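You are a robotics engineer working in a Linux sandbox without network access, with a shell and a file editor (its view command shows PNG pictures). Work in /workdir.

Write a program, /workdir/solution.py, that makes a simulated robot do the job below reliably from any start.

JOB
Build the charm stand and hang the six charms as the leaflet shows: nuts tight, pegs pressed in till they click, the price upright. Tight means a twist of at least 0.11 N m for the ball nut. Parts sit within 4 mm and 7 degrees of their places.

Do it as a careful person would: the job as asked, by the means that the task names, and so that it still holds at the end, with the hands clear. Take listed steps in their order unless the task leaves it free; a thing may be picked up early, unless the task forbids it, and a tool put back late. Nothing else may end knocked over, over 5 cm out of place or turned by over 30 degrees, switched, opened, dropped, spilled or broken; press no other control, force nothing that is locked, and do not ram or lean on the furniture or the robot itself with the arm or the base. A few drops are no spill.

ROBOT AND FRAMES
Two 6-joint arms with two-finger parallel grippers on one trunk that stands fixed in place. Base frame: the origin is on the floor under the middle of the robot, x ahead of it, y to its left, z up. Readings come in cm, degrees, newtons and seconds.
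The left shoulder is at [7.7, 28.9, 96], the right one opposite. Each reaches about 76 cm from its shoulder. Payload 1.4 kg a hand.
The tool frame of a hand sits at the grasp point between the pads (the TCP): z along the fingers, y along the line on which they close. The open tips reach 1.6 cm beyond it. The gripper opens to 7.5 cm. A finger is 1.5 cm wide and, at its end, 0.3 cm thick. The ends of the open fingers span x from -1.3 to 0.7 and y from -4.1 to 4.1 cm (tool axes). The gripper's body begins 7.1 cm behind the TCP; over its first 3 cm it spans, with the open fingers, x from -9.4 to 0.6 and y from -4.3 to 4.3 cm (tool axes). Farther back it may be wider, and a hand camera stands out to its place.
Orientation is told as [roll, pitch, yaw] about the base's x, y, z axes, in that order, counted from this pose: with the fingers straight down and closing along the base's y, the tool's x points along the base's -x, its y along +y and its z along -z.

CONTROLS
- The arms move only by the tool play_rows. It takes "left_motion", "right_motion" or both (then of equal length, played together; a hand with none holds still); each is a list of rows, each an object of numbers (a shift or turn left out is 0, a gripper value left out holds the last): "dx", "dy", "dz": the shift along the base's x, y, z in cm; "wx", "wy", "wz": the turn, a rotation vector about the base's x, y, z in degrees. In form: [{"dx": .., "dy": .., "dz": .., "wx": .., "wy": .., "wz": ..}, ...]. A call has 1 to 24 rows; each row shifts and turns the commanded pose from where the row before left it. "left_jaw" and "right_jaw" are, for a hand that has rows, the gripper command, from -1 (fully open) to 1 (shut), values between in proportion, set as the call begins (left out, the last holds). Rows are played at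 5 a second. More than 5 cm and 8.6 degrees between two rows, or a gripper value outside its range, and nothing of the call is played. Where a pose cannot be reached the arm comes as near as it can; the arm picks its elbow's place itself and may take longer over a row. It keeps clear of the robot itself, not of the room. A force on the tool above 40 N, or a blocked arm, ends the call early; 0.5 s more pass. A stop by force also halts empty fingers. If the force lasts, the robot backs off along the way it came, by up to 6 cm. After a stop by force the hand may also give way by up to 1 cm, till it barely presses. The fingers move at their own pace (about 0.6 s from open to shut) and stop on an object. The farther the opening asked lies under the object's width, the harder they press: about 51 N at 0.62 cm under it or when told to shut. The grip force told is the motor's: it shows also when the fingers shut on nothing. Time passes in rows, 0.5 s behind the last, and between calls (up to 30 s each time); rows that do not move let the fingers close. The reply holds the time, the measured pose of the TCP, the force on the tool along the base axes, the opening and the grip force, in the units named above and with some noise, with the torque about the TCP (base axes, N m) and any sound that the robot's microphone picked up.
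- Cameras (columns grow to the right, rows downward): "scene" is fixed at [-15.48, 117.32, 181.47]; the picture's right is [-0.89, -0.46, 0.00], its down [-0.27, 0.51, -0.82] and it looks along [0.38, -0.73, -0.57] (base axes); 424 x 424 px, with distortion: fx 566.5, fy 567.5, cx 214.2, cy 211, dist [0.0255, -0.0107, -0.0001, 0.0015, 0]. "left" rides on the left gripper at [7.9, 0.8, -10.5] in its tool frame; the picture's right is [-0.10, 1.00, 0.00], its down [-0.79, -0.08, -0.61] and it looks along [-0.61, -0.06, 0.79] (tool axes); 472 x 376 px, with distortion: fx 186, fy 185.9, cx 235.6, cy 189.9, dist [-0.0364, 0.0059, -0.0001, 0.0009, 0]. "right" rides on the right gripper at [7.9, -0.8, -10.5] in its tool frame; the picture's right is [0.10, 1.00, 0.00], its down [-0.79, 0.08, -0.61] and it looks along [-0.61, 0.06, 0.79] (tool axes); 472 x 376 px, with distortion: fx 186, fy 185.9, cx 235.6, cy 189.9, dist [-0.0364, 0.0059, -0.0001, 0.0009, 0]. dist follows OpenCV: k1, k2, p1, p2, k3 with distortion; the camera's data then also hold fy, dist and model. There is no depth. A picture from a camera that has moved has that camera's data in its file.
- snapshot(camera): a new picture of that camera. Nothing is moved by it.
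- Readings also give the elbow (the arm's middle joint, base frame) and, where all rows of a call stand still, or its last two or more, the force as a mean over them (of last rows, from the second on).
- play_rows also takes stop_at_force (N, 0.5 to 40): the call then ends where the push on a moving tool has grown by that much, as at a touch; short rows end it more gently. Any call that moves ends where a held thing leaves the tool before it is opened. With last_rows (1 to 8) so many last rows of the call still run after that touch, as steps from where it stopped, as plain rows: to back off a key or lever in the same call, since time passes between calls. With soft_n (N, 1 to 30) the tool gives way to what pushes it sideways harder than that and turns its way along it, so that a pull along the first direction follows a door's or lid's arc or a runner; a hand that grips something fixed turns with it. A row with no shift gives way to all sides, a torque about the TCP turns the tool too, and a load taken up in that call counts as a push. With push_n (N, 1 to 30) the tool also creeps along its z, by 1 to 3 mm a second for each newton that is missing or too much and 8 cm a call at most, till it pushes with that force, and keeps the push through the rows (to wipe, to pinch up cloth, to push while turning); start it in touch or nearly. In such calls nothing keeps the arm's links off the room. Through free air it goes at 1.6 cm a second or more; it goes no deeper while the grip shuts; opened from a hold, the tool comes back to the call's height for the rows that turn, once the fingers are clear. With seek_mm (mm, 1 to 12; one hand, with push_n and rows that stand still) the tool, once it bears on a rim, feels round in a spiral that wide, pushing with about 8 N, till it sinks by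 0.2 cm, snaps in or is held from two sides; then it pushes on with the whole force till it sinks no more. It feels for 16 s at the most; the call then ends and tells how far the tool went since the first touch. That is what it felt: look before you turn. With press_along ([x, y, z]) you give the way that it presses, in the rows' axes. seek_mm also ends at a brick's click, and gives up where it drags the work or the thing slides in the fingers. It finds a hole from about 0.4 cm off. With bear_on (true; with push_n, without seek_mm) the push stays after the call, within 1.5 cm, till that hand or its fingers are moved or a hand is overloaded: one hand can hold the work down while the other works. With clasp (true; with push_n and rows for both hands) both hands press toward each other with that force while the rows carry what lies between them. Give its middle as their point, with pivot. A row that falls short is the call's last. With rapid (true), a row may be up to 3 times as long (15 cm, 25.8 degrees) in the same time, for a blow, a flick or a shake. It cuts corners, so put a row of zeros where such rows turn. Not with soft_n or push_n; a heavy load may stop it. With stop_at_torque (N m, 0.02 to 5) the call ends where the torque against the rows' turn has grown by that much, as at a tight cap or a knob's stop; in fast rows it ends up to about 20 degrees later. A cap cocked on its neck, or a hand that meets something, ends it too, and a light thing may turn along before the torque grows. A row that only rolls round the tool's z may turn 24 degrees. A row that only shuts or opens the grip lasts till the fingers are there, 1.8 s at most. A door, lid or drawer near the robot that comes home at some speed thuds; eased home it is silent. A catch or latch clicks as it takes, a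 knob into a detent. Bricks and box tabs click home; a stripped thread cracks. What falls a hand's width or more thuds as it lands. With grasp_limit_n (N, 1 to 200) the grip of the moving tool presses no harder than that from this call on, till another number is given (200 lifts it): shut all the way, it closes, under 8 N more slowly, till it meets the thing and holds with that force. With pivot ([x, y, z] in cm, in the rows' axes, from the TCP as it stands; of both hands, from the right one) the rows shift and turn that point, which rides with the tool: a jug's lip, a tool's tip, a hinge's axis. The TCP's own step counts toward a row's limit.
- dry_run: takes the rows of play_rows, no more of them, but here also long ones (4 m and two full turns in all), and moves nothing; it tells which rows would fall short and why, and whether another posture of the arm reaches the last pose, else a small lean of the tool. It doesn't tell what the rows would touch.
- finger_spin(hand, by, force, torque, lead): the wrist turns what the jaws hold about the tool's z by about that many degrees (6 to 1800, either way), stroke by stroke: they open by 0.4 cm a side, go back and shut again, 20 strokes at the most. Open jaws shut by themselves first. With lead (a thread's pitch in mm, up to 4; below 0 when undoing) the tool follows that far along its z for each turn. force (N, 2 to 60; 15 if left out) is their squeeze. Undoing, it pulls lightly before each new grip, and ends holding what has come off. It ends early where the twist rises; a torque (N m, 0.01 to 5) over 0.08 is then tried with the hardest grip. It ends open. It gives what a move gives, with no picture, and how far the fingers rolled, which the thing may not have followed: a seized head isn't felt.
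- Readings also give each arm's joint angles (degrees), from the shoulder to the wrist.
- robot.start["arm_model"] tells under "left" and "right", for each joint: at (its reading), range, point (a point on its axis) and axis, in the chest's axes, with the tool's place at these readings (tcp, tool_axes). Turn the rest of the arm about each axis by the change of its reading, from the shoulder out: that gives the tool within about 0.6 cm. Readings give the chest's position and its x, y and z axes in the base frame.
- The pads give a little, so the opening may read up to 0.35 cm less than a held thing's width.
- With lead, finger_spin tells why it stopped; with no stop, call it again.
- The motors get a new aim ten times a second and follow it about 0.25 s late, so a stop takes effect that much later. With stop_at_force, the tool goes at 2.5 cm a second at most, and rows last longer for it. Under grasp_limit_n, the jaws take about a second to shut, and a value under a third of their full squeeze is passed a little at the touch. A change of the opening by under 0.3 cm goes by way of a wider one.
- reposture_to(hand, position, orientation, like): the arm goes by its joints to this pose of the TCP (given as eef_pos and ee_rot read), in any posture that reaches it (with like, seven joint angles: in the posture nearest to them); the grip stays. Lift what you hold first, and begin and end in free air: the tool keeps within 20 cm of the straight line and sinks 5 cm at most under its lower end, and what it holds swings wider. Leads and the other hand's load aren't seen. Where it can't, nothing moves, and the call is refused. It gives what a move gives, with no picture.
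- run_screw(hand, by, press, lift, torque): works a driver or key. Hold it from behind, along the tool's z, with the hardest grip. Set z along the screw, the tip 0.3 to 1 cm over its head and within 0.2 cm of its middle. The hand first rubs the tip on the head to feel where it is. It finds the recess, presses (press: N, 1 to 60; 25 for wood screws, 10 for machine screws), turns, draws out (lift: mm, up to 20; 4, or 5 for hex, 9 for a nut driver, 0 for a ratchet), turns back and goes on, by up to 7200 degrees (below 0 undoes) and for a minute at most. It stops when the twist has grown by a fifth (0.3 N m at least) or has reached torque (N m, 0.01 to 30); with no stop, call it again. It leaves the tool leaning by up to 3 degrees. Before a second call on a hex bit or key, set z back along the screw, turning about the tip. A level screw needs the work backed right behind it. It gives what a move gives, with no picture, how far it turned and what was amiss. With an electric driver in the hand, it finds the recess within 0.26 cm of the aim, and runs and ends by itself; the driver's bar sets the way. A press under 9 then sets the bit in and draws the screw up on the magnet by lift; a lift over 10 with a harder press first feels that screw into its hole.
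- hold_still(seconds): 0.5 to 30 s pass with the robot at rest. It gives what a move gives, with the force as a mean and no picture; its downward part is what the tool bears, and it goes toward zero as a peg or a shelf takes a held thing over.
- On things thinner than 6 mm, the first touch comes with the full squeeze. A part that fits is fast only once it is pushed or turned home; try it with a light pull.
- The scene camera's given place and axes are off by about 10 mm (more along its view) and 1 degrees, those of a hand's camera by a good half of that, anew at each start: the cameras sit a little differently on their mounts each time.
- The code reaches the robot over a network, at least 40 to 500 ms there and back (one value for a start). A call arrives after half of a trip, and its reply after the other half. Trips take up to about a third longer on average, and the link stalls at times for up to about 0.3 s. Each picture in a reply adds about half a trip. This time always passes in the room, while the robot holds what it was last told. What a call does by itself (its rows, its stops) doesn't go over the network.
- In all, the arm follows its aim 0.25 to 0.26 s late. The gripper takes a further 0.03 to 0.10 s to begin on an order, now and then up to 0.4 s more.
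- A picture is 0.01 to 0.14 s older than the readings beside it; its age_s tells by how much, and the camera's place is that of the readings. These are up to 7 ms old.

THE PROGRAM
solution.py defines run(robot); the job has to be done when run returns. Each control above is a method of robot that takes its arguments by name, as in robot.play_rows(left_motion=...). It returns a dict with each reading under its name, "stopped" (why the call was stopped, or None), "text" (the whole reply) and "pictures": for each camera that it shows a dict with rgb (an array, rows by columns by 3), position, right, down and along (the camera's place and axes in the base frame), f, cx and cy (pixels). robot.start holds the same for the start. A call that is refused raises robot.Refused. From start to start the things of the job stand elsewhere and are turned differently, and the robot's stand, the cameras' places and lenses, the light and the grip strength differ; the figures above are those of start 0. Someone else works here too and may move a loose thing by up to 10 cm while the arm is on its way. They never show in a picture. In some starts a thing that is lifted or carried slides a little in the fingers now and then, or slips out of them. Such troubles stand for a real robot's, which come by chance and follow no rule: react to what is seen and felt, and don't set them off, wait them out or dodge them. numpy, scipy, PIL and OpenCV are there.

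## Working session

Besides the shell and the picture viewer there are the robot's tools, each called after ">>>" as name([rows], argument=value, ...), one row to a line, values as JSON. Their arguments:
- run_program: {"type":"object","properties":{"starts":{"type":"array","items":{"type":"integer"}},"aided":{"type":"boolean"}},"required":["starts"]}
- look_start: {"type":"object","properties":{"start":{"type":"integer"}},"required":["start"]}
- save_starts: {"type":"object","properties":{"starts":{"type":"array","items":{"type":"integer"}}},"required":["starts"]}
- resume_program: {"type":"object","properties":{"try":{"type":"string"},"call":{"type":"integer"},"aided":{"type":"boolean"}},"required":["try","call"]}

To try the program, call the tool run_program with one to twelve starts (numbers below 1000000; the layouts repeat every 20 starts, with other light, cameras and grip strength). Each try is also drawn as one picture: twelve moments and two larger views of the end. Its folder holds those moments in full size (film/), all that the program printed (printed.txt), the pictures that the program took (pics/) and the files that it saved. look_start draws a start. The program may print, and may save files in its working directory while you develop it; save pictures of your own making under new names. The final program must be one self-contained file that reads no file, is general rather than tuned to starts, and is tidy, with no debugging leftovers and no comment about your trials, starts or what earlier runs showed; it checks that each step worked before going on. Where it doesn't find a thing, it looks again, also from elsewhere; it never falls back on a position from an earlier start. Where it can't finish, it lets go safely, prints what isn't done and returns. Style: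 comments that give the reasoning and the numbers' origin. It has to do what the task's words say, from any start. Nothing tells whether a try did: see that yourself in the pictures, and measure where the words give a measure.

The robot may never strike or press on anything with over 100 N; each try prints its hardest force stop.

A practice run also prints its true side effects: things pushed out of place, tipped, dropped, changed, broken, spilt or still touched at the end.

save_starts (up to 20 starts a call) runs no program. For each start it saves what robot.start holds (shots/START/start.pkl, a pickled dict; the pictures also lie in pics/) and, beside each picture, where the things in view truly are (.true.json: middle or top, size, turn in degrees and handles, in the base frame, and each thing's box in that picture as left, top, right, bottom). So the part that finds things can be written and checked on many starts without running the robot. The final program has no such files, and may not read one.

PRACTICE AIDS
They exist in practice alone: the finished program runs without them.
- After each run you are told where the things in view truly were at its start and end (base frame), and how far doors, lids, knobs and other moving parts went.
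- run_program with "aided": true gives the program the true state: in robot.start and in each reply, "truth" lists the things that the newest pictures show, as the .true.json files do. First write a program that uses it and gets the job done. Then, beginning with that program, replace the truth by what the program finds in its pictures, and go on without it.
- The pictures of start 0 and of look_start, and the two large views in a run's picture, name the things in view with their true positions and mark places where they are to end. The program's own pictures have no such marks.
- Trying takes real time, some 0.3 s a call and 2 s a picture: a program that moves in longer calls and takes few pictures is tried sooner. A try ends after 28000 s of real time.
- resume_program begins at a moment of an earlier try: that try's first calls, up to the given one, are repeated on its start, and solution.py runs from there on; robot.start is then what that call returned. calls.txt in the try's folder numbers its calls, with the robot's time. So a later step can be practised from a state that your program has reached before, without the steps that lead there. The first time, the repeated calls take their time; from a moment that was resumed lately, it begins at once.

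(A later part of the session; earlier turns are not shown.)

```bash
cd /workdir; cat src/50_arms.py
```

```text
# ---------------------------------------------------------------- moving the arms
# The joints are springs with friction. So all rows are worked out as joint angles: each
# joint is told to go past its aim by as much as it will trail, and a force is asked for by
# winding up each joint by its share.

STIFFNESS = np.array([80.0, 80, 80, 10, 10, 10])  # N m per radian, from the sag under known loads
JERK = np.array([0.07, 0.15, 0.22, 0.3, 0.25, 0.18])  # the scatter of where they stop, as they stick and slip
# A motor runs ahead of its joint by a share of its windup. The first joint, which carries no
# weight, also gives at first and stays behind within its gears' play. (By the same calibration.)
FLEX = np.array([0.04, 0.06, 0.035, 0.05, 0.06, 0.08])
GIVE, PLAY = np.array([0.2, 0, 0, 0, 0, 0]), np.array([0.09, 0, 0, 0, 0, 0])
OPEN = 7.5


class Failed(Exception):
    """A step can't go on as it was planned."""


class NoWay(Failed):
    """A move wasn't begun."""


def trailing(hand, q):
    """How far the joints stay behind their command; friction grows with the weight that they carry."""
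    elbow, wrist, cross = np.linalg.norm((chain(hand, q)[1][2:5] - arm_base(hand))[:, :2], axis=1) - 2
    return np.array([0.5, 0.38 + 0.012 * elbow + 0.021 * wrist, 1.0, 0.65 + 0.054 * abs(cross - wrist), 0.7, 0.65])


def windup(links, force, at):
    """The joint angles that make the tool press with a force (N) at a point."""
    _, points, axes = links
    return np.degrees(np.cross(axes, at - points) @ force / 100 / STIFFNESS)


def surest_step(J, error, q):
    """The joints' step that undoes the error best, given that each joint that moves at all adds its scatter."""
    best = np.inf, None
    jerk = JERK / [1, 1, max(math.sin(math.radians(q[2] - BEND)), 0.3), 1, 1, 1]  # a nearly straight elbow is erratic
    for moving in itertools.product((0, 1), repeat=6):
        A = J * moving
        step = np.linalg.solve(A.T @ A + 1e-3 * np.eye(6), -A.T @ error)
        best = min(best, (norm(error + A @ step) ** 2 + norm(A * jerk) ** 2, step), key=lambda pair: pair[0])
    return best[1]


def tool_reading(reply, hand):
    R = Rotation.from_euler("xyz", reply[hand + "_ee_rot"], degrees=True).as_matrix()
    return pose(reply[hand + "_eef_pos"], R @ DOWN)


def camera_reading(picture):
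    axes = np.column_stack([picture["right"], picture["down"], picture["along"]])
    return pose(picture["position"], Rotation.from_matrix(axes).as_matrix())


class Arms(Kit):
    """The robot, with the estimate kept up to date by every reply."""

    def __init__(self, robot):
        start = robot.start
        self.mounts = {hand: inv(tool_reading(start, hand)) @ camera_reading(start["pictures"][hand]) for hand in HANDS}
        super().__init__(self.mounts)
        self.robot = robot
        self.motors, self.q, self.width, self.command = {}, {}, {}, {}
        self.opening = dict.fromkeys(HANDS, OPEN)
        self.lag = {hand: np.zeros((2, 6)) for hand in HANDS}  # what trailing() misses, going down and going up
        self.sounds = ""
        self.pictures = {}
        self.take(start)
        for hand in HANDS:
            self.resync(hand)

    def note(self, hand, T):
        self.motors[hand] = posture(hand, T)
        wound = self.command.setdefault(hand, self.motors[hand]) - self.motors[hand]
        gears = self.motors[hand] - FLEX * np.clip(wound, -15, 15) - GIVE * np.clip(wound, -0.8, 0.8)
        self.q[hand] = np.clip(self.q.get(hand, gears), gears - PLAY, gears + PLAY)
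        self.read(hand, self.q[hand], self.width[hand])

    def take(self, reply):
        for hand in HANDS:
            self.width[hand] = reply[hand + "_gripper_width"]
            self.note(hand, tool_reading(reply, hand))
        self.sounds += "".join(line for line in reply["text"].splitlines() if line.startswith("heard"))

    def resync(self, hand):
        """Rows are steps from a command that isn't told, so this sets it to where the arm is."""
        self.command[hand] = self.motors[hand]
        T = chain(hand, self.motors[hand])[0]
        angles = Rotation.from_matrix(T[:3, :3] @ DOWN).as_euler("xyz", degrees=True)
        try:
            self.take(self.robot.reposture_to(hand=hand, position=T[:3, 3].tolist(), orientation=angles.tolist()))
        except self.robot.Refused:
            pass

    def play(self, commands, still=2, openings=None, insist=False, **options):
        """Plays a list of commanded postures for each hand, one to a row, and then rows that stand still.

        Returns whether stop_at_torque ended it."""
        rows = {hand: [] for hand in commands}
        for hand, path in commands.items():
            for q in path:
                A, B = chain(hand, self.command[hand])[0], chain(hand, q)[0]
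                step = np.concatenate([B[:3, 3] - A[:3, 3], rotvec(B[:3, :3] @ A[:3, :3].T)])
                parts = int(max(norm(step[:3]) / 4.9, norm(step[3:]) / 8.5)) + 1  # the most that a row may take
                rows[hand] += [dict(zip(("dx", "dy", "dz", "wx", "wy", "wz"), (step / parts).tolist()))] * parts
                self.command[hand] = q
        count = max(map(len, rows.values())) + still
        for hand in rows:
            rows[hand] += [{"dx": 0.0}] * (count - len(rows[hand]))
        for hand, opening in (openings or {}).items():
            self.opening[hand] = opening
            options[hand + "_jaw"] = float(np.clip(1 - 2 * opening / OPEN, -1, 1))
        for first in range(0, count, 24):
            reply = self.robot.play_rows(**{hand + "_motion": rows[hand][first:first + 24] for hand in rows}, **options)
            self.take(reply)
            stopped = reply["stopped"] or ""
            short = max(map(float, re.findall(r"short by ([0-9.]+) cm", reply["text"])), default=None)
            if stopped or short is not None:
                for hand in HANDS if stopped else rows:  # a stop resets the commands of both
                    self.resync(hand)
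                if "torque grew" in stopped:
                    return True
                # Friction at full stretch, or a push that was asked for, also counts as a block.
                harmless = not stopped or "blocked" in stopped or insist and "its limit" in stopped
                if not (harmless and (insist or count < 5) or not stopped and short < 1 and first + 24 >= count):
                    raise Failed(stopped or "the arm falls short")
        return False

    def jaws(self, hand, opening, **options):
        self.play({hand: []}, 2, {hand: min(opening, OPEN)}, **options)

    def ease(self, *hands):
        """Takes the windup out of the joints, so that nothing jumps when the fingers let go."""
        self.play({hand: [self.q[hand] + self.lag[hand].mean(0)] for hand in hands}, 0)

    def push(self, forces, postures=None, rows=4, still=2):
        """Presses with each hand's (force, point), from the postures or else from where the arms stand."""
        commands = {}
        for hand, (force, at) in forces.items():
            q = (postures or self.q)[hand]
            extra = windup(self.joints[hand].links(q), force, at)
            extra += np.clip(extra, -1, 1) * trailing(hand, q) + self.lag[hand].mean(0)
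            commands[hand] = [self.command[hand] + (q + extra - self.command[hand]) * (i + 1) / rows for i in range(rows)]
        self.play(commands, still, insist=True)

    def aim_at(self, hand, T):
        """The readings at which the tool is truly at T, or at each of many poses."""
        return self.joints[hand].readings(T @ inv(self.tools[hand].local))

    def bearing(self, hand, q):
        """The windup that carries the hand's load."""
        total = np.zeros(6)
        for thing in self.things.values():
            if thing.under(self.tools[hand]):
                links = self.joints[hand].links(q)
                middle = apply(links[0] @ inv(self.tools[hand].pose) @ thing.pose, thing.shape.solids[0][1])
                total += windup(links, WEIGHT.get(kind_of(thing.name), 0) * Z, middle)
        return total

    def lead(self, hand, way, pace):
        """Commands that take the arm through the postures of way, at up to pace cm a row."""
        way = np.array([self.q[hand], *way])
        lengths = []
        for a, b in zip(way, way[1:]):
            moves = np.array([jacobian(hand, q) @ (b - a) for q in (a, (a + b) / 2, b)])
            lengths.append(max(np.linalg.norm(moves[:, :3], axis=1).max(), np.linalg.norm(moves[:, 3:], axis=1).max() / 1.6))
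        along = np.concatenate([[0], np.cumsum(lengths)])
        # The rows grow and shrink by 1 cm at a time, or the soft wrist would swing.
        for n in itertools.count(1):
            strides = np.minimum(np.minimum(np.arange(n), np.arange(n)[::-1]) + min(pace, 1.4) / 2, pace)
            if strides.sum() >= along[-1] - 0.3:
                break
        stops = np.cumsum(strides) * along[-1] / strides.sum()
        path = np.column_stack([np.interp(stops, along, column) for column in way.T])
        commands, turn, side = [], way[0].copy(), np.zeros(6)
        for q in path:
            moving = np.abs(q - turn) > 0.12
            side[moving], turn[moving] = np.sign(q - turn)[moving], q[moving]
            lag = np.select([side < 0, side > 0], self.lag[hand], self.lag[hand].mean(0))
            commands.append(q + side * trailing(hand, q) + lag + self.bearing(hand, q))
        return commands, side

    def learn(self, hand, aim, side, rate):
        """Takes note of what the joints missed their aim by. Near full stretch that says nothing."""
        if self.q[hand][2] > JOINT_MIN[2] + 15:
            miss = np.clip(aim - self.q[hand], -0.6, 0.6) * np.array([side < 0, side > 0])
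            self.lag[hand] = np.clip(self.lag[hand] + rate * miss, -0.45, 0.45)

    def glide(self, ways, pace=3.8, free=True, still=2, **options):
        """Moves each hand along its list of postures. In free air, what it then misses by is learnt."""
        before = dict(self.q)
        leads = {hand: self.lead(hand, way, pace) for hand, way in ways.items()}
        self.play({hand: commands for hand, (commands, _) in leads.items()}, still, **options)
        for hand, (_, side) in leads.items():
            trace(self, hand, ways[hand][-1], len(leads[hand][0]))  #D
            if free and still:
                self.learn(hand, ways[hand][-1], side * (np.abs(self.q[hand] - before[hand]) > 1), 0.12)

    def inch(self, hand, step, brace=0.0):
        """Turns some joints by a little. The others rest midway in their friction, or that share of it to one side."""
        q, side = self.q[hand], np.sign(step)
        lag = np.select([side < 0, side > 0], self.lag[hand], self.lag[hand].mean(0))
        edge = q + lag + self.bearing(hand, q) + np.where(side, side, brace) * trailing(hand, q)
        self.play({hand: [edge + side * np.maximum(side * (self.command[hand] - edge), 0) + step]}, 1)
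        trace(self, hand, q + step, 0)  #D
        if not np.any(brace):
            self.learn(hand, q + step, side, 0.3)

    def straight(self, hand, poses, within=1.0):
        """Postures along the straight lines through the poses, or within that of them at the end of the arm's reach."""
        way, A, q = [], self.tools[hand].pose, self.q[hand]
        for B in poses:
            distance, angle = gap(A, B)
            n = max(1, math.ceil(distance / 2), math.ceil(angle / 6))
            for T in [between(A, B, (i + 1) / n) for i in range(n)]:
                way.append(np.clip(self.aim_at(hand, T), np.minimum(JOINT_MIN - 1, q), np.maximum(JOINT_MAX + 1, q)))
                if gap(self.joints[hand].links(way[-1])[0], T)[0] > within:
                    raise NoWay("out of reach")
            A = B
        return way

    def move(self, hand, *poses, pace=1.2, within=1.0, **options):
        self.glide({hand: self.straight(hand, poses, within)}, pace, **options)

    def withdraw(self, hand, shift, pace=1.2):
        """Shifts a hand as nearly by that much as it can."""
        self.move(hand, shifted(self.tools[hand].pose, shift), pace=pace, within=np.inf, insist=True)

    def wiggle(self, hand, by=0.8):
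        """Swings the arm slowly to either side by so many degrees, which rubs a part that bears on a rim along it."""
        slack = trailing(hand, self.q[hand])[0]
        swings = [*np.multiply((0.5, 0.75, 1, 1, -0.3, -0.55, -0.8, -1, -1), slack + by), slack, slack, 0]
        self.play({hand: [self.command[hand] + swing * np.eye(6)[0] for swing in swings]}, 1, insist=True)

    def picture(self, hand):
        """A picture from where the last reply left the hand. The place told with it has a bias of its own, so it isn't used."""
        pic = self.pictures[hand] = Picture(self.robot.snapshot(camera=hand)["pictures"][hand], hand)
        self.balance(pic)
        return pic
```

```bash
cd /workdir; cat src/70_handling.py src/75_fitting.py
```

```text
# ---------------------------------------------------------------- taking and passing parts

# The posts are a loose fit. Each is apt to lean sideways, lean back and rise by about this much.
WOBBLE = np.array([[0, 0, 0, 1.2, 0, 0], [0, 0, 0, 0, 2.0, 0], [0, 0, 0.15, 0, 0, 0]])
SEATED = np.array([0.03, 0.03, 0.05, 0.4, 0.4, 0.7])  # how exactly a part lies in its seat
AT_REST = {"post": np.array([0.035, 0.035, 0.03, 0.12, 0.12, 2.5]), "rail": np.array([0.05, 0.05, 0.03, 0.08, 0.4, 0.2])}


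class Handling(Looking):
    """Picks parts up and passes them from hand to hand."""

    def __init__(self, robot):
        super().__init__(robot)
        self.homes = {}  # the parts that are on the stand, and the poses that they should have there
        self.held = {}   # each hand's width round its part
        self.flaws = []  # what has to be left imperfect
        self.origins = {}  # on what each part was, and where, before it was picked up

    def holder(self, name):
        return next((hand for hand in HANDS if self[name].parent is self.tools[hand]), None)

    def grip_on(self, name):
        return Grip(inv(self[name].local), self.width[self.holder(name)], 0, True)

    def jostle(self, thing, by):
        """Allows for a thing's having been pushed by about that much, with all that it stands on."""
        root = self.root(thing)
        if root.name in LOOSE:
            self.doubt(root, ON_TABLE * by)
        if thing.name in self.homes and thing.name != "price":
            self.sway(self.frame() if "rail" in self.homes else [thing], min(by / 0.45, 0.9))

    def frame(self):
        return [self[name] for name in self.homes if kind_of(name) in AT_REST]

    def sway(self, parts, share):
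        """Renews that share of the doubt about how the posts stand. Each takes its end of the rail along."""
        for part in parts:
            self.fade(part, self.homes[part.name], math.sqrt(1 - share ** 2))
            self.doubt(part, AT_REST[kind_of(part.name)] * share)
        for post in [part for part in parts if part.name != "rail"]:
            for wobble in WOBBLE * share:
                mode = np.zeros(len(self.cov))
                mode[post.rows] = wobble
                if "rail" in self.homes:
                    top = (carry(pose(-POST * Z)) @ wobble)[:3]
                    turn = np.degrees(np.cross(np.sign(post.local[1, 3]) * Y, top)) / (2 * POST_Y)
                    mode[self["rail"].rows] = [*top / 2, *turn + wobble[4] / 2 * Y]
                self.cov += np.outer(mode, mode)

    def rest(self):
        """Left alone, the posts stand upright on their shoulders."""
        for part in self.frame():
            self.put(part.name, part.parent, self.homes[part.name], AT_REST[kind_of(part.name)])

    def settle(self, hand, T, within, tries=3):
        """Goes to T, and again while the tool comes to rest too far off. Returns by how much it is off."""
        for _ in range(tries):
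            self.move(hand, T)
            miss = gap(self.tools[hand].pose, T)[0]
            if miss < within:
                break
            if miss > 0.7:
                self.resync(hand)
        return miss

    def clasp(self, name, hand, grip):
        """Shuts the fingers on a part, which then rides on this hand."""
        self.jaws(hand, 0, grasp_limit_n=200)
        log("  clasp", name, hand, self.width[hand], "of", grip.width)  #D
        # Round a peg they read 0.15 cm less than its head; more means that their tips have the rack's ribs.
        most = grip.width + (-0.03 if kind_of(name) == "peg" else 0.4)
        if kind_of(name) == "peg" and self.width[hand] > most:
            self.jaws(hand, grip.width + GAP)
            self.withdraw(hand, -0.35 * self[name].pose[:3, 0])
            self.jaws(hand, 0)
        self.jostle(self[name], 0.2)
        if not max(grip.width - 0.4, 0.12) < self.width[hand] < most:
            raise Failed("the fingers missed it")
        self.held[hand] = self.width[hand]
        # The pads have squared the part and brought it to their middle.
        G = inv(self[name].pose) @ self.tools[hand].pose
        axis = grip.pose[:3, 1]
        G = turned(G, np.degrees(np.cross(G[:3, 1], axis)), G[:3, 3])
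        G = shifted(G, axis * (axis @ (grip.pose[:3, 3] - G[:3, 3])))
        self.put(name, self.tools[hand], inv(G), np.zeros(6))
        self.loosen(name, 2.5 if kind_of(name) == "peg" else 1)  # a round head rolls and swivels between the pads

    def feel(self, name):
        """Makes sure that a part is still between the fingers."""
        hand = self.holder(name)
        if self.width[hand] < max(self.held[hand] - 0.45, 0.08):
            self.forget(name)
            raise Failed("it has slipped out")

    def loosen(self, name, by):
        """Allows for a held part's having slid or swivelled between the pads."""
        thing = self[name]
        A = carry(inv(thing.local)) * IN_FINGERS * by
        self.cov[thing.rows, thing.rows] += A @ A.T

    def reach_in(self, name, hand, grip, approach, slack=GAP):
        """Brings the open hand round a part, by way of a look from the shift approach."""
        def target():
            return self[name].pose @ grip.pose

        def check():
            before = target()
            self.look(hand)
            log("  CHECK", name, self[name].seen, self[name].agreement)  #D
            if gap(before, target())[0] > 1.5:
                raise Failed("it has been moved")

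        self.travel(hand, shifted(target(), approach), grip.width + slack)
        check()
        self.exits[hand] = approach
        self.move(hand, shifted(target(), 0.5 * approach))
        check()
        if self.settle(hand, target(), 0.25) > 0.7:
            raise Failed("the fingers don't get round it")
        log("  at grip", (inv(target()) @ self.tools[hand].pose)[:3, 3], rotvec(inv(target()) @ self.tools[hand].pose))  #D

    def pick(self, name, hold):
        hand, grip = hold.hand, hold.grip._replace(pose=hold.turn @ hold.grip.pose)
        rack, local = self[name].parent, self[name].local
        self.origins[name] = rack, local
        self.reach_in(name, hand, grip, hold.approach)
        try:
            self.clasp(name, hand, grip)
        except Failed:
            if self.width[hand] < 0.12:
                self.forget(name)
            raise
        low = self[name].pose
        self.exits[hand] = LIFT
        self.withdraw(hand, LIFT)
        self.look(hand)
        rise = self[name].pose[2, 3] - low[2, 3]
        log("  PICKED", name, self[name].seen, self[name].agreement, rise)  #D
        if rack and self.width[hand] < 0.08:
            self.put(name, rack, local, 3 * IN_RACK)
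            raise Failed("it has slipped out")
        self.feel(name)
        if rise < 0.9 and rack:
            # It has slid far down the fingers and is still in its slot, so it is put back.
            self.withdraw(hand, -rise * Z, 0.4)
            self.jaws(hand, grip.width + GAP)
            self.put(name, rack, local, 3 * IN_RACK)
            raise Failed("it has slid in the fingers")
        if rise < 2.6:
            self.withdraw(hand, LIFT - rise * Z)

    def grab(self, name, hold, force, slack=GAP):
        """Takes hold of a part that stays where it is."""
        self.reach_in(name, hold.hand, hold.grip._replace(pose=hold.turn @ hold.grip.pose), hold.approach, slack)
        self.jaws(hold.hand, 0, grasp_limit_n=force)
        self.jostle(self[name], 0.3)
        if abs(self.width[hold.hand] - hold.grip.width) > 0.5:
            raise Failed("the fingers missed it")

    def leave(self, hand, approach, slack=GAP):
        """Opens the fingers and draws them away from the stand."""
        self.ease(hand)
        self.jaws(hand, self.width[hand] + slack, grasp_limit_n=200)
        self.exits[hand] = approach
        self.withdraw(hand, approach)
        del self.exits[hand]
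        self.busy.discard(hand)
        self.jostle(self["plinth"], 0.3)
        self.rest()

    def hand_over(self, name, grip, place):
        giver = self.holder(name)
        taker = OTHER[giver]
        self.travel(giver, place @ inv(self[name].local))
        self.feel(name)
        self.look(giver)
        self.reach_in(name, taker, grip, -APPROACH * (place @ grip.pose)[:3, 2])
        self.clasp(name, taker, grip)
        self.jaws(giver, self.width[giver] + GAP)
        self.exits[giver] = -APPROACH * self.tools[giver].pose[:3, 2]
        self.withdraw(giver, self.exits[giver])
        self.exits.clear()
        self.look(taker)
        self.park(giver)

    def set_down(self, name, hold, base, local):
        hand = hold.hand

        def above(height):
            return shifted((base.pose @ local if base else local) @ hold.turn, height * Z) @ inv(self[name].local)

        self.travel(hand, above(2.0))
        self.feel(name)
        for height in (0.9, 0.3):
            self.look(hand)
            self.settle(hand, above(height), 0.12)
        self.move(hand, above(-0.2), pace=0.4, free=False)
        self.ease(hand)
        self.jaws(hand, self.width[hand] + GAP)
        self.put(name, base, local if base else flat(*self[name].pose[:2, 3], 0), [0.3, 0.3, 0, 0, 0, 0])
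        self.withdraw(hand, hold.approach)
        self.look(hand)
        self.park(hand)

    def lay_down(self, hand):
        """Lets go of the hand's load where it lies lowest on a free part of the table."""
        obstacles, back = self.obstacles([hand]), inv(self.tools[hand].pose)
        load = [(thing.shape, back @ thing.pose) for thing in self.load(hand)]
        options = []
        for spot, *angles in itertools.product(self.spots[::2], range(-90, 91, 30), range(0, 91, 15), range(-90, 91, 30)):
            T = tool(spot, *angles)
            part = [(shape, T @ local) for shape, local in load]
            heights = [apply(B, shape.corners)[:, 2] for shape, B in part + self.gripper(hand, T, self.width[hand] + GAP)]
            rise = TABLE + 0.4 - np.concatenate(heights).min()
            options.append((heights[0].mean() + rise, shifted(T, rise * Z)))
        for _, T in sorted(options, key=lambda option: option[0]):
            q = self.aim_at(hand, T)
            if leeway(q) > 8 and obstacles.room(self.arm(hand, q, OPEN)[:3] + [(shape, T @ local) for shape, local in load]) > 0.3:
                self.travel(hand, shifted(T, LIFT))
                self.withdraw(hand, -LIFT, 0.6)
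                self.jaws(hand, self.width[hand] + GAP)
                self.forget(self.load(hand)[0].name)
                return self.withdraw(hand, 2 * LIFT)
        raise Failed("no room to lay it down")
# ---------------------------------------------------------------- putting parts in

# Where a part goes: on which thing, its pose there, the way out and how deep it goes in.
# Each of its leading points, the tips, has a mouth: a point on some thing.
# Let go there, it settles by so much.
Seat = namedtuple("Seat", "base local out depth tips mouths settles", defaults=[0.0])
HOVER = 0.5
PITCH, THREAD = 0.1, 0.62  # the studs' M6 thread, and how far a nut goes on it
DROP = RING - 0.24 - 0.4  # a ring of 0.24 cm wire sinks by this much onto a peg of 0.4 cm radius
HANG = 1.8   # how far from the rail the leaflet shows the charms
CATCH = 0.1  # about how far off its middle a chamfered hole still takes a part


class Fitting(Handling):
    """Brings a part to its seat and feels it in."""

    def goal(self, seat):
        return self[seat.base].pose @ seat.local

    def outward(self, seat):
        return self[seat.base].pose[:3, :3] @ seat.out

    def offsets(self, name, seat):
        """From each mouth to its tip."""
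        return apply(self[name].pose, seat.tips) - [apply(self[thing].pose, point) for thing, point in seat.mouths]

    def heights(self, name, seat):
        return self.offsets(name, seat) @ self.outward(seat)

    def tool_for(self, name, seat, height, aside=0):
        """The tool's pose that has the tips that far before their mouths."""
        goal = self.goal(seat)
        mouths = [apply(self[thing].pose, point) for thing, point in seat.mouths]
        shift = np.mean(mouths - apply(goal, seat.tips), axis=0) + height * self.outward(seat) + aside
        return shifted(goal, shift) @ inv(self[name].local)

    def end_holds(self, name, seat, lift=0.0, **limits):
        """The holds in which the part can be brought to within lift of its seat."""
        out = self.outward(seat)
        return self.holds(name, shifted(self.goal(seat), lift * out), (seat.depth + 1.5 - lift) * out, **limits)

    def fetch(self, name, seat, **limits):
        """Gets the part into a hand that can fit it, and returns that hold."""
        ends = self.end_holds(name, seat, **limits)
        # A grip with which the step has just failed is given up readily, a new one reluctantly.
        for bias in (4 * self.whim, -1, -5, -9, -99, -99):
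            hand, fitting = self.holder(name), []
            if hand:
                starts = [Hold(0, hand, self.grip_on(name), np.eye(4), None)]
                if hand in limits.get("hands", HANDS):
                    fitting = self.end_holds(name, seat, **{**limits, "grips": [starts[0].grip], "hands": [hand]})
            else:
                starts = self.starts(name)
            start, change, place = self.chain_of(name, starts, ends + [end._replace(cost=end.cost + bias) for end in fitting])
            log("PLAN", name, start.hand, start.cost, start.grip.pose[:3, 3], start.grip.pose[:3, 2], type(change).__name__, [end.cost for end in fitting])  #D
            if not hand:
                self.pick(name, start)
            elif not change:
                self.relabel(name, inv(fitting[0].turn))
                return fitting[0]
            elif isinstance(change, Hold):
                self.set_down(name, change, *place)
            else:
                self.hand_over(name, change, place)
        raise Failed("no grip for its place")

    def tip_motions(self, name, seat):
        """How each tip moves with each joint."""
        hand = self.holder(name)
        _, points, axes = self.joints[hand].links(self.q[hand])
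        return [np.radians(np.cross(axes, tip - points)).T for tip in apply(self[name].pose, seat.tips)]

    def landing(self, name, seat, error):
        """Where the tips will meet their mouths, and how that changes with each joint.

        From above they come by the shoulder alone, which is the smoothest joint."""
        out, motions, places = self.outward(seat), [], []
        for J, offset in zip(self.tip_motions(name, seat), self.offsets(name, seat) - error):
            way = J[:, 1] if out[2] > 0.7 else out
            project = np.eye(3) - np.outer(way, out) / (way @ out)
            motions.append(project @ J)
            places.append(project @ offset)
        return np.vstack(motions), np.array(places)

    def line_up(self, name, seat, height, error, within=0.06):
        """Inches the tips in line with their mouths, and that far before them."""
        hand, out = self.holder(name), self.outward(seat)
        # The height matters less. A degree of tilt matters as much as 0.3 mm, and more on a long part.
        weight = max(0.03, 0.006 * self[name].shape.solids[0][2])
        for attempt in range(10):
            J, places = self.landing(name, seat, error)
            high = (self.offsets(name, seat) - error) @ out - height
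            log("    line", places.ravel(), high)  #D
            J = np.vstack([J, 0.3 * out @ self.tip_motions(name, seat), weight * jacobian(hand, self.q[hand])[3:]])
            tilt = weight * rotvec(self[name].pose @ inv(self.goal(seat)))
            step = surest_step(J, np.hstack([places.ravel(), 0.3 * high, tilt]), self.q[hand])
            lined = np.linalg.norm(places, axis=1).max() < within * (1 + attempt / 6)
            if not step.any() or lined and -0.25 < high.mean() < (0.5 if out[2] > 0.7 else 0.2) and norm(tilt) < 0.15:
                return
            self.inch(hand, step)

    def dip(self, name, seat, by):
        """Lowers the part by the shoulder, with the other joints braced against the touch."""
        hand, J = self.holder(name), np.mean(self.tip_motions(name, seat), axis=0)
        self.inch(hand, np.eye(6)[1] * by / -J[2, 1], -0.5 * np.tanh(J[2] / 0.1))

    def bear_down(self, name, seat, error):
        """Lowers the tips to 0.7 cm past their mouths, or till they bear on the rims with a newton, and rubs them there."""
        told = (self.offsets(name, seat) - error)[:, 2].max()
        for _ in range(3):
            # Tips that are still high may only have been held back by the shoulder's friction.
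            step = told + 0.7 + 0.5 * max((self.offsets(name, seat) - error)[:, 2].max() - 0.1, 0) * (told < 0)
            if step < 0.12:
                break
            self.dip(name, seat, step)
            told = -0.7
        self.wiggle(self.holder(name))

    def guesses(self, name, seat, count=500):
        """Errors that the estimate of the tips may have, most of all along each camera's sight."""
        thing = self[name]
        J = np.vstack([thing.pose[:3, :3] @ (carry(pose(-np.asarray(tip))) @ self.relative(self[base], thing))[:3]
                       for tip, (base, _) in zip(seat.tips, seat.mouths)])
        errors = self.random.multivariate_normal(np.zeros(len(J)), 0.5 * J @ self.cov @ J.T, count).reshape(count, -1, 3)
        sights = unit([apply(thing.pose, seat.tips).mean(0) - eye.pose[:3, 3] for eye in self.eyes.values()])
        return errors + self.random.normal(size=(count, 1, 5)) @ np.vstack([0.11 * sights, 0.06 * np.eye(3)])

    def bring(self, name, seat, height):
        """Carries the part to that far before its opening."""
        hand, before = self.holder(name), self.goal(seat)
        self.travel(hand, self.tool_for(name, seat, height))
        self.feel(name)
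        self.look(hand)
        self.exits[hand] = (seat.depth + 1) * self.outward(seat)
        if gap(before, self.goal(seat))[0] > 1.5:
            raise Failed("the stand has been moved")

    def hover(self, name, seat):
        """Brings the part to its opening, and the other hand's camera to where it sees that best."""
        other = OTHER[self.holder(name)]
        self.bring(name, seat, 1.8)
        self.watch(other, self[name], self[seat.base], seat.tips)
        self.look(other)

    def review(self, name, seat, by=0.1):
        """Looks with both cameras at a part that may have pushed the stand by that much, and returns its offsets."""
        self.feel(name)
        self.jostle(self[seat.mouths[0][0]], by)
        self.loosen(name, 0.25)
        self.glance()
        return self.offsets(name, seat)

    def peck(self, name, seat, error):
        """Lowers the tips past their mouths. Returns which went in; unless all did, it rises again."""
        self.bear_down(name, seat, error)
        offsets = self.review(name, seat)
        # A part that sticks in the mouth looks much like one on the rim, so that gets a second nudge.
        if -0.42 < (offsets - error)[:, 2].max() < -0.15:
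            self.dip(name, seat, 0.5)
            self.wiggle(self.holder(name))
            offsets = self.review(name, seat)
        sunk = ((offsets - error)[:, 2] < -0.36) & (np.linalg.norm(offsets[:, :2], axis=1) < 0.9)
        if not sunk.all():
            self.dip(name, seat, -HOVER - 0.2)
            self.rest()
        return sunk, offsets

    def enter(self, name, seat, probe):
        """Probes with the part until it goes into its opening, and returns how far aside it then seems to be.

        Each miss rules out the errors with which it would have gone in, and tells the rim's height.
        After three misses the other hand looks from elsewhere."""
        hand, out = self.holder(name), self.outward(seat)

        def chance(misses):
            """That a tip goes in when it lands so far off."""
            return np.exp(-0.5 * (np.linalg.norm(np.cross(misses, out), axis=-1) / CATCH) ** 2)

        self.move(hand, self.tool_for(name, seat, HOVER + 0.2))
        for attempt in range(9):
            if attempt in (3, 6):
                self.doubt(self[name], [0.15, 0.15, 0.15, 0, 0, 0])
                self.watch(OTHER[hand], self[name], self[seat.base], seat.tips, anew=True)
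                self.look(OTHER[hand])
            if attempt % 3 == 0:
                self.glance()
                errors = self.guesses(name, seat)
                odds, near = np.ones(len(errors)), chance(errors[:, None] - errors).min(-1)
            best = near[(near @ odds).argmax()] * odds
            error = np.tensordot(best / best.sum(), errors, 1)
            self.line_up(name, seat, HOVER, error)
            log("  lined", self.offsets(name, seat).ravel(), self.uncertainty(self[name], self[seat.base], seat.tips[0])[:3], "elbow", self.q[hand][2])  #D
            landing = self.landing(name, seat, error)[1] + error
            sunk, offsets = probe(name, seat, error)
            log("PECK", name, attempt, sunk, error.ravel(), offsets.ravel(), truth(name.split()[0])[:2])  #D
            if sunk.all():
                return offsets.mean(0) - (offsets.mean(0) @ out) * out
            caught = chance(landing - errors)
            odds *= np.where(sunk, caught + 0.05, 1 - 0.8 * caught).prod(1)
            odds *= np.exp(-0.5 * (((offsets - errors) @ out)[:, ~sunk].min(1) / (0.06 * (1 + attempt % 3))) ** 2) + 0.01
        raise Failed("it doesn't go in")

    def let_go(self, name, seat, hold, slack=GAP, short=0.0):
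        """Leaves the part that far short of its seat, draws the hand away and sees whether the part has stayed."""
        self.homes[name] = seat.local
        self.put(name, self[seat.base], shifted(seat.local, short * seat.out), SEATED)
        self.leave(hold.hand, hold.approach, slack)
        self.doubt(self[name], np.r_[np.abs(seat.out) * 0.3, 0, 0, 0])
        self.glance()
        log("PLACED", name, self[name].seen, self[name].agreement, (inv(seat.local) @ self[name].local)[:3, 3], rotvec(inv(seat.local) @ self[name].local), truth(name.split()[0])[:2], truth("plinth"))  #D
        self.rest()
        if self[name].seen > 15 and self[name].agreement < 0.2 and kind_of(name) != "peg":
            del self.homes[name]
            self.forget(name)
            raise Failed("it hasn't stayed")

    def sink(self, name, seat, hold, aside):
        """Lowers a part that has entered, with a light push at the end. Its weight does the last millimetres."""
        self.move(hold.hand, self.tool_for(name, seat, -seat.depth, aside), pace=0.5, free=False)
        for _ in range(2):
            self.push({hold.hand: (-3 * self.outward(seat), apply(self[name].pose, seat.tips).mean(0))})
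            heights = self.review(name, seat, 0.15)[:, 2]
            log("  sunk", heights + seat.depth)  #D
            if heights.max() < 0.45 - seat.depth:
                return self.let_go(name, seat, hold)
            self.wiggle(hold.hand)
        raise Failed("it sticks")

    def tilted(self, seat, side, angle):
        """The seats of a part's two tips when it is tilted by an angle, so that the one on that side leads."""
        order = (0, 1) if side == "left" else (1, 0)
        tilt = turned(seat.local, (order[0] - order[1]) * angle * X, seat.local[:3, 3])
        return [seat._replace(local=tilt, tips=[seat.tips[k]], mouths=[seat.mouths[k]]) for k in order]

    def install(self, name, seat):
        hold = self.fetch(name, seat)
        self.hover(name, seat)
        self.sink(name, seat, hold, self.enter(name, seat, self.peck))

    def bridge(self, name, seat):
        """Both studs are seldom met at once, so the rail is tilted and goes on one after the other."""
        hold = self.fetch(name, seat)
        ends = self.tilted(seat, OTHER[hold.hand], 2.8)  # by 1.4 cm over its length
        self.hover(name, ends[0])
        self.enter(name, ends[0], self.peck)
        # The first post now leans wherever the rail goes.
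        post = ends[0].mouths[0][0]
        home = self.homes.pop(post)
        try:
            self.doubt(self[post], 1.5 * WOBBLE.sum(0))
            self.watch(OTHER[hold.hand], self[name], self[seat.base], ends[1].tips)
            aside = self.enter(name, ends[1], self.peck)
        finally:
            self.homes[post] = home
        self.rest()
        self.sink(name, seat, hold, aside)

    def slot_in(self, name, seat):
        """The slot is only 1 mm longer than the board, so one corner goes in first, and then against the slot's end."""
        hold = self.fetch(name, seat)
        corner = self.tilted(seat, hold.hand, 6)[0]
        (base, end), = corner.mouths
        inward = -np.sign(end[1]) * Y
        corner = corner._replace(mouths=[(base, end + 0.6 * inward)])
        self.hover(name, corner)
        aside = self.enter(name, corner, self.peck)
        # Aiming 0.7 cm past the end presses on it with about a newton, too little to move the stand.
        inward = self[base].pose[:3, :3] @ inward
        aside = aside - (aside @ inward + 0.7) * inward
        self.move(hold.hand, self.tool_for(name, corner, -0.5, aside - 0.6 * inward), pace=0.3, free=False)
        self.sink(name, seat, hold, aside)


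def post_seat(side):
    hole = (POST_X, side * POST_Y, PLINTH_TOP)
    return Seat("plinth", pose(hole), Z, TENON, [-TENON * Z], [("plinth", hole)])


def rail_seat(left, right):
    return Seat("plinth", pose((POST_X, 0, PLINTH_TOP + POST)), Z, STUD, [POST_Y * Y, -POST_Y * Y],
                [(post, (POST + STUD) * Z) for post in (left, right)])


def nut_seat(side):
    stud = (0, side * POST_Y, STUD)
    return Seat("rail", pose((0, side * POST_Y, RAIL_HEIGHT)), Z, STUD - RAIL_HEIGHT, [0 * Z], [("rail", stud)], THREAD)


def price_seat():
    return Seat("plinth", pose((SLOT_X, 0, PLINTH_TOP - SLOT_DEPTH)), Z, SLOT_DEPTH, [3 * Y, -3 * Y],
                [("plinth", (SLOT_X, y, PLINTH_TOP)) for y in (3, -3)])


def peg_seat(i):
    hole = (-0.9, peg_y(i), PEG_Z)
    return Seat("rail", pose(hole), -X, PIN, [PIN * X], [("rail", hole)])


def charm_seat(i):
    """The ring round the middle of its peg; its mouth is the peg's head."""
    return Seat("rail", pose((-0.9 - HANG, peg_y(i), PEG_Z)), -X, -PEG_END - HANG, [0 * X],
                [("rail", (-0.9 + PEG_END, peg_y(i), PEG_Z))], -DROP)


def header_seat():
    return Seat("rail", pose(RAIL_HEIGHT * Z), Z, DOWEL, [(0, y, -DOWEL) for y in (DOWEL_Y, -DOWEL_Y)],
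                [("rail", (0, y, RAIL_HEIGHT)) for y in (DOWEL_Y, -DOWEL_Y)])
```

```bash
cd /workdir; cat src/77_seeking.py src/85_pegs.py
```

```text
# ---------------------------------------------------------------- parts that have got away

GROUNDS = ("plinth", "kit rack", "peg rack", "charm rack")  # besides the table, what a part may lie on
# The turns that bring a part from upright to how it may come to rest. A charm also stands on its edge.
RESTS = {"post": [90 * Y, 0 * Y], "rail": [0 * Y, 90 * Y], "nut": [0 * Y], "price": [90 * Y, 0 * Y], "header": [90 * Y],
         "peg": [5 * Y], "charm": [90 * Y, *np.outer(range(0, 121, 12), X)]}
# The turns that leave its outline as it is.
LOOKALIKES = {"price": 180 * np.eye(3), "header": [180 * Z], "rail": 180 * np.eye(3),
              **dict.fromkeys(("star", "flower"), np.outer(range(72, 360, 72), X))}


class Seeking(Fitting):
    """Finds a part again that has slipped out of the fingers."""

    def peer(self, name, base, local, first=None):
        """Enters a part at a pose and takes a hand close to it: the nearest, or one that sees it otherwise than first did.

        Returns that hand, or None."""
        level = np.abs(local[:3, :3].T) @ ([[0.3, 2], [0.3, 2], [0.1, 3]] if base else [[0.3, 4], [0.3, 4], [0.25, 4]])
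        thing = self[name] if name in self.things else self.put(name, base, local, level.T.ravel())
        for hand in sorted(HANDS, key=lambda hand: norm(thing.pose[:3, 3] - arm_base(hand)) + 100 * (hand == first)):
            if self.watch(hand, thing, base or self.tools[hand], thing.shape.corners[::4], anew=hand == first):
                return hand
        return None

    def shows(self, name, base, local):
        """Whether close looks from two sides find a part at that pose; if so, it is entered there."""
        # Straight edges are found easily, on other things too, so more of them have to agree.
        least = 0.35 if base and kind_of(name) in ("nut", "peg", "charm") else 0.55
        hand, tally = None, np.zeros(2)
        for _ in range(2):
            hand = self.peer(name, base, local, hand)
            if hand:
                self.look(hand)
                log("  SHOWS", name, base and base.name, self[name].seen, self[name].agreement)  #D
                tally += self.tallied([self[name]])
                if self[name].seen > 15 and self[name].agreement < 0.6 * least:
                    break
        else:
            if tally[0] > 8 and tally[1] > least * tally[0]:
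                return True
        self.forget(name)
        return False

    def sight(self, hand, material):
        """A new picture in which no known thing counts as that material, and the way into its camera's frame."""
        pic, back = self.look(hand), inv(self.eyes[hand].pose)
        alike = [material, M["birch"]] if material == M["oak"] else [material]
        for thing in self.things.values():
            Q = apply(back @ thing.pose, thing.shape.skin)
            if (thing.name not in GROUNDS or thing.shape.sharp[0, 13] in alike) and Q[:, 2].max() > 2:
                outline = cv2.convexHull(np.int32(pic.project(Q[Q[:, 2] > 2])))
                cv2.polylines(cv2.fillConvexPoly(pic.map(material), outline, 0), [outline], True, 0, 3)
        return pic, back

    def clue(self, sight, thing, T):
        """From about -1 to 1: whether what a coloured outline leaves open fits the pose T. That is a ring, a shaft, print or holes."""
        pic, S = sight[0], sight[1] @ T

        def light(points):
            return sample(pic.tint, pic.project(apply(S, points)))[..., 2]

        if thing.name in CHARMS:
            # Unlike an edge, the wire is lighter or darker than both its sides.
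            across = light(circle(X, 24)[0] * (RING + np.linspace(-0.62, 0.38, 11))[:, None, None])
            ridge = np.sqrt(np.maximum((across[3:-3] - across[:-6]) * (across[3:-3] - across[6:]), 0))
            return np.minimum(6 * ridge.max(0), 1).mean()
        if thing.name in POSTS:
            sides = np.outer(np.linspace(0.6, 1.6, 7), unit(np.cross(Z, inv(S)[:3, 3])))
            across = light(sides[:, None, None] * np.array([1, -1])[:, None, None] + np.outer(np.arange(1, POST), Z))
            return min(6 * np.percentile(np.ptp(across, axis=0), 25), 1.0)
        if thing.name == "rail":
            return self.darkness(pic, thing, S) / 2
        if thing.name in ("price", "header"):
            printed = light(np.array([[(0, y, z) for y in np.arange(-2, 2, 0.1)] for z in np.arange(1.5, 3.5, 0.2)])).std() > 0.12
            return 1.0 if printed == (inv(S)[0, 3] < 0) else -1.0
        return 0.0

    def rated(self, sights, thing, poses):
        """How well a thing's outline fits all the sights, at poses that are turned about alike."""
        ratings = []
        for pic, back in sights:
            eye = inv(back @ poses[len(poses) // 2])[:3, 3]
            ratings.append(pic.rate(self.probes(pic, [thing], thing, 0.5, 60, eye), back @ poses))
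        return np.mean(ratings, 0)

    def grounds(self, near, within):
        """The free places round a point where a part may lie: on the table, on the plinth or on a rack."""
        places = table_grid(0.5, near[0] + np.array([-within, within]), near[1] + np.array([-within, within]))
        for base in (self[name] for name in GROUNDS):
            planes, middle, *_ = base.shape.solids[0]
            places[(apply(inv(base.pose), places + Z) @ planes[:, :3].T + planes[:, 3]).max(1) < 0, 2] += 2 * middle[2]
        return places[self.clearance(places + 0.6 * Z) > 0.3]

    def lying(self, sights, name, fell, places):
        """The likeliest pose of a fallen part, and its rating. Of poses that look alike, it has more likely turned little as it fell."""
        thing = self.lost[name]
        coloured = thing.shape.sharp[thing.shape.sharp[:, 13] < M["white"]]
        middle, material = coloured[:, :3].mean(0), int(coloured[0, 13])
        # It may lean on something, which takes two sights to tell.
        spread = np.repeat([0.25, max(15 / thing.shape.solids[0][2], 2)], 3) * (len(sights) - 0.7)

        def score(found):
            rating, T = found
            return rating + 0.5 * np.mean([self.clue(sight, thing, T) for sight in sights]) - gap(T, fell)[1] / 2000

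        def lowest(poses):
            return (poses[..., 2, :3] @ thing.shape.corners.T).min(-1) + poses[..., 2, 3]

        def improved(found):
            for i in range(4):
                poses = found[1] @ pose(middle) @ twists(self.random.normal(size=(80, 6)) * spread * 0.65 ** i) @ pose(-middle)
                poses[:, 2, 3] += lowest(found[1]) - lowest(poses)
                found = max([found, *sorted(zip(self.rated(sights, thing, poses), poses), key=lambda pair: pair[0])[-20:]], key=score)
            return found

        finds = []
        for rest in RESTS[kind_of(name)]:
            local = pose(R=rot(rest)) @ pose(-middle)
            spots = places - lowest(local) * Z
            spots = spots[np.min([pic.lookup(apply(back, spots)[None], material)[0] for pic, back in sights], 0) > 0.25]
            for angle in range(0, 1 if kind_of(name) == "nut" else 360, 8) if len(spots) else ():
                poses = np.tile(pose(R=rot(angle * Z)) @ local, (len(spots), 1, 1))
                poses[:, :3, 3] += spots
                ratings = self.rated(sights, thing, poses)
                finds.append((ratings.max(), poses[ratings.argmax()]))
        if not finds:
            return 0.0, fell
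        finds = [(rating, T @ turned(np.eye(4), turn, middle)) for rating, T in map(improved, sorted(finds, key=score)[-10:])
                 for turn in [0 * X, *LOOKALIKES.get(name, ())]]
        found = improved(max(finds, key=score))
        log("  LYING", name, len(sights), found[0], score(found), found[1][:3, 3], rotvec(found[1]), truth(name.split()[0]))  #D
        return found

    def hunt(self, name, fell):
        """Searches round the place where a part fell, first from above it. A find is looked at closely from two sides."""
        shape = self.lost[name].shape
        material = int(shape.sharp[:, 13].min())

        def close_look(T, first=None):
            hand = self.peer(name, None, T, first)
            self.forget(name)
            return hand

        below = flat(*fell[:2, 3], 0, TABLE + 3) @ pose(R=rot(90 * Y))
        for hand in itertools.chain(filter(None, [close_look(below)]), self.views()):
            sights = [self.sight(hand, material)]
            rating, T = self.lying(sights, name, fell, self.unhidden(sights[0][0], self.grounds(fell[:3, 3], 20)))
            if rating > 0.35:
                for _ in range(2):
                    hand = close_look(T, hand if len(sights) > 1 else None)
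                    sights += [self.sight(hand, material)] if hand else []
                rating, T = self.lying(sights[-2:], name, fell, self.grounds(apply(T, shape.corners).mean(0), 10))
                if rating > 0.4 and self.shows(name, None, T):
                    return True
        return False

    def find(self, name, seat):
        """Looks for a part that has got away: in its seat, where it came from, and where it may have fallen."""
        fell = self.lost[name].pose
        if seat and gap(fell, self.goal(seat))[0] < 8 and self.shows(name, self[seat.base], shifted(seat.local, seat.settles * Z)):
            self.homes[name] = shifted(seat.local, min(seat.settles, 0) * Z)
        elif not (self.shows(name, *self.origins[name]) or self.hunt(name, fell)):
            self.lost[name].local = fell
            raise Failed(f"the {name} is lost")
# ---------------------------------------------------------------- the pegs
# A peg clicks at 10 to 15 N, but the stand slides at 1.3 N. So the other hand lays its shut
# fingers over the rail's rear edge and presses back and down by as much as the peg is pushed.

PUSHES = (7, 14, 18, 23, 28)
RELAY = 9  # what it costs, against the strain of a hold, if the other hand has to bring a peg nearer


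def tilting(tilt):
    """A peg is held with the fingers as nearly along it as can be, and the hand tilted so far to its own side."""
    return lambda hand, poses: 3 * (1 - poses[..., 0, 2]) + 2 * np.abs(poses[..., 2, 1] + tilt * SIDE[hand])


def unhook(T):
    """The shift that takes the backing hand off the rail."""
    return 1.8 * Z - 1.5 * T[:3, 2]


class Pegs(Nuts):
    """Presses the pegs in."""

    def hook(self, name, seat, hand, T):
        """The cost, pose and point of touch of the hand that backs the rail, while hand has the peg home at T."""
        other, rail = OTHER[hand], self["rail"]
        presser = []
        for shift in (0 * X, (PIN + 1.5) * self.outward(seat)):
            presser += self.arm(hand, self.aim_at(hand, shifted(T, shift)), 3.4) + [(self[name].shape, shifted(self.goal(seat), shift))]
        presser, beam = Obstacles(presser), Obstacles([(rail.shape, rail.pose)])
        things = Obstacles(self.fixed + [(t.shape, t.pose) for t in self.things.values() if t not in (rail, self[name])])
        found = []
        for aside, yaw, lean, roll in itertools.product(range(-2, 4), range(0, 71, 10), range(40, 76, 5), (-30, 0, 30)):
            edge = np.array([0.9, seat.local[1, 3] + SIDE[other] * aside, RAIL_HEIGHT])
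            G = tool(edge, -SIDE[other] * yaw, lean, SIDE[other] * roll) @ pose((-0.7, 0, 0.3))
            spare = leeway(self.aim_at(other, rail.pose @ np.array([G, shifted(G, unhook(G))]))).min()
            if spare > 6:
                # A touch beside the peg turns the stand, from 4 cm on for good. Fingers that cross the edge steeply hold best.
                slope = math.degrees(math.atan2(-G[2, 2], G[0, 2]))
                found.append((0.7 * abs(aside) + 0.1 * abs(slope - 55) + 0.01 * abs(roll) + strain(spare), G, edge))
        for cost, G, edge in sorted(found, key=lambda f: f[0]):
            bodies = self.arm(other, self.aim_at(other, rail.pose @ G), 0)
            if presser.room(bodies, 2) > 1.3 and things.room(bodies) > 0.6 and beam.room(bodies[:3]) > 0.9:
                return cost, G, edge
        return np.inf, None, None

    def pressing(self, name, seat, hand, grips):
        """The cost, and the hand's tilt, of pressing a peg into a hole in one of these grips while the other hand backs the rail."""
        for tilt in (0.8, 1.0, 0.4, 0.0):
            for end in self.end_holds(name, seat, hands=[hand], grips=grips, dislike=tilting(tilt))[:1]:
                cost = end.cost + self.hook(name, seat, hand, self.goal(seat) @ end.turn @ end.grip.pose)[0]
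                if np.isfinite(cost):
                    return cost + abs(tilt - 0.8), tilt
        return 99.0, 0.0

    def next_hole(self):
        """The seat, peg, hand and tilt to go on with. A hand reaches only some pegs and holes, so all are shared out at once."""
        spare = [name for name in RACKS["peg rack"] if name not in self.homes]
        done = [T[1, 3] for name, T in self.homes.items() if kind_of(name) == "peg"]
        seats = [peg_seat(i) for i in range(6) if peg_y(i) not in done]
        picks = [[Hold(0, self.holder(name), self.grip_on(name), None, None)] if self.holder(name) else self.starts(name) for name in spare]
        grips = grips_of(sum(picks, []))
        fits = np.array([[self.pressing(spare[0], seat, hand, grips) for hand in HANDS] for seat in seats])
        # A peg that the hand can't reach has to be brought nearer by the other one.
        takes = np.array([[min([hold.cost for hold in holds if hold.hand == hand], default=RELAY) for hand in HANDS] for holds in picks])
        costs = fits[:, None, :, 0] + takes
        pairs = list(zip(*linear_sum_assignment(costs.min(2))))
        log("  peg plans", fits[..., 0].T.round(1).tolist(), takes.T.round(1).tolist())  #D
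        # The outer holes come first, while the hands have most room.
        i, j = next((pair for pair in pairs if self.holder(spare[pair[1]])), max(pairs[0], pairs[-1], key=lambda pair: costs[pair].min()))
        k = costs[i, j].argmin()
        if costs[i, j, k] > 99:
            raise NoWay("out of reach")
        if takes[j, k] == RELAY:  # a peg that has gone leaves a nearer groove free for this one
            j = takes[:, k].argmin()
        return seats[i], spare[j], HANDS[k], fits[i, k, 1]

    def press(self, name, seat, G, edge):
        """Backs the rail and presses on the peg, harder and harder while it goes in. Returns whether it has clicked."""
        hand, rail = self.holder(name), self["rail"]
        other = OTHER[hand]
        before = self.offsets(name, seat)[0]
        self.settle(other, rail.pose @ G, 0.2, 2)
        self.jostle(rail, 0.3)
        self.sounds, postures = "", dict(self.q)
        for force in PUSHES:
            out = self.outward(seat)
            self.push({hand: (-force * out, apply(self[name].pose, PIN * X)),
                       other: (force * (out - Z), apply(rail.pose, edge))}, postures)
            if "snap" in self.sounds:
                log("  snapped", force)  #D
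                break
            # A pin that has found its hole goes in by 0.5 cm at the first push, and doesn't skid.
            if force in PUSHES[::2]:
                moved = self.review(name, seat, 0.25)[0] - before
                log("  pressed", force, moved)  #D
                if norm(np.cross(moved, out)) > 0.65 or -moved @ out < (0.4 if force > PUSHES[0] else -0.1):
                    break
        self.ease(hand, other)
        return "snap" in self.sounds

    def poke(self, name, seat, error):
        """Rubs the pin on the rail, which rocks back at a touch, and presses. Only that tells whether it has found the hole."""
        hand, out, rail = self.holder(name), self.outward(seat), self["rail"]
        other = OTHER[hand]
        _, G, edge = self.hook(name, seat, hand, self.tool_for(name, seat, -PIN))
        if G is None:
            raise Failed("no room to back the rail")
        self.withdraw(hand, -((self.offsets(name, seat) - error)[0] @ out + 0.5) * out, 0.5)
        self.line_up(name, seat, min((self.offsets(name, seat) - error)[0] @ out, -0.35), error, 0.08)
        log("  touched", self.offsets(name, seat).ravel())  #D
        self.wiggle(hand, 0.4)
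        offsets = self.review(name, seat, 0.4)
        log("  rubbed", offsets.ravel(), (offsets - error)[0] @ out, truth("rail"))  #D
        self.travel(other, shifted(rail.pose @ G, unhook(rail.pose @ G)), 0.01)
        self.look(other)
        self.exits[other] = unhook(rail.pose @ G)
        for _ in range(2):
            with contextlib.suppress(NoWay):
                if self.press(name, seat, G, edge):
                    return np.array([True]), offsets
            # A pin that is partly in takes the rail along when it is drawn back.
            self.withdraw(hand, 1.3 * out, 0.5)
            drawn = self.review(name, seat, 0.5)[0] - offsets[0]
            log("  drawn", drawn)  #D
            if drawn @ out > 0.15:
                break
        else:
            self.flaws.append("a peg sticks in its hole, but hasn't clicked")
            return np.array([True]), offsets
        self.withdraw(other, self.exits.pop(other))
        self.jostle(self["plinth"], 0.4)
        self.rest()
        self.move(hand, self.tool_for(name, seat, 1.0))
        self.watch(other, self[name], self[seat.base], seat.tips, anew=True)
        self.review(name, seat, 0.05)
        return np.array([False]), offsets

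    def press_peg(self, count):
        """Sees to it that so many pegs are in."""
        if sum(kind_of(name) == "peg" for name in self.homes) >= count:
            return
        seat, name, hand, tilt = self.next_hole()
        hold = self.fetch(name, seat, hands=[hand], dislike=tilting(tilt))
        self.hover(name, seat)
        self.enter(name, seat, self.poke)
        self.let_go(name, seat, hold)
        self.put(name, self["rail"], seat.local, SEATED * 0.5)
        self.withdraw(OTHER[hand], self.exits.pop(OTHER[hand]))
        self.jostle(self["plinth"], 0.2)
```

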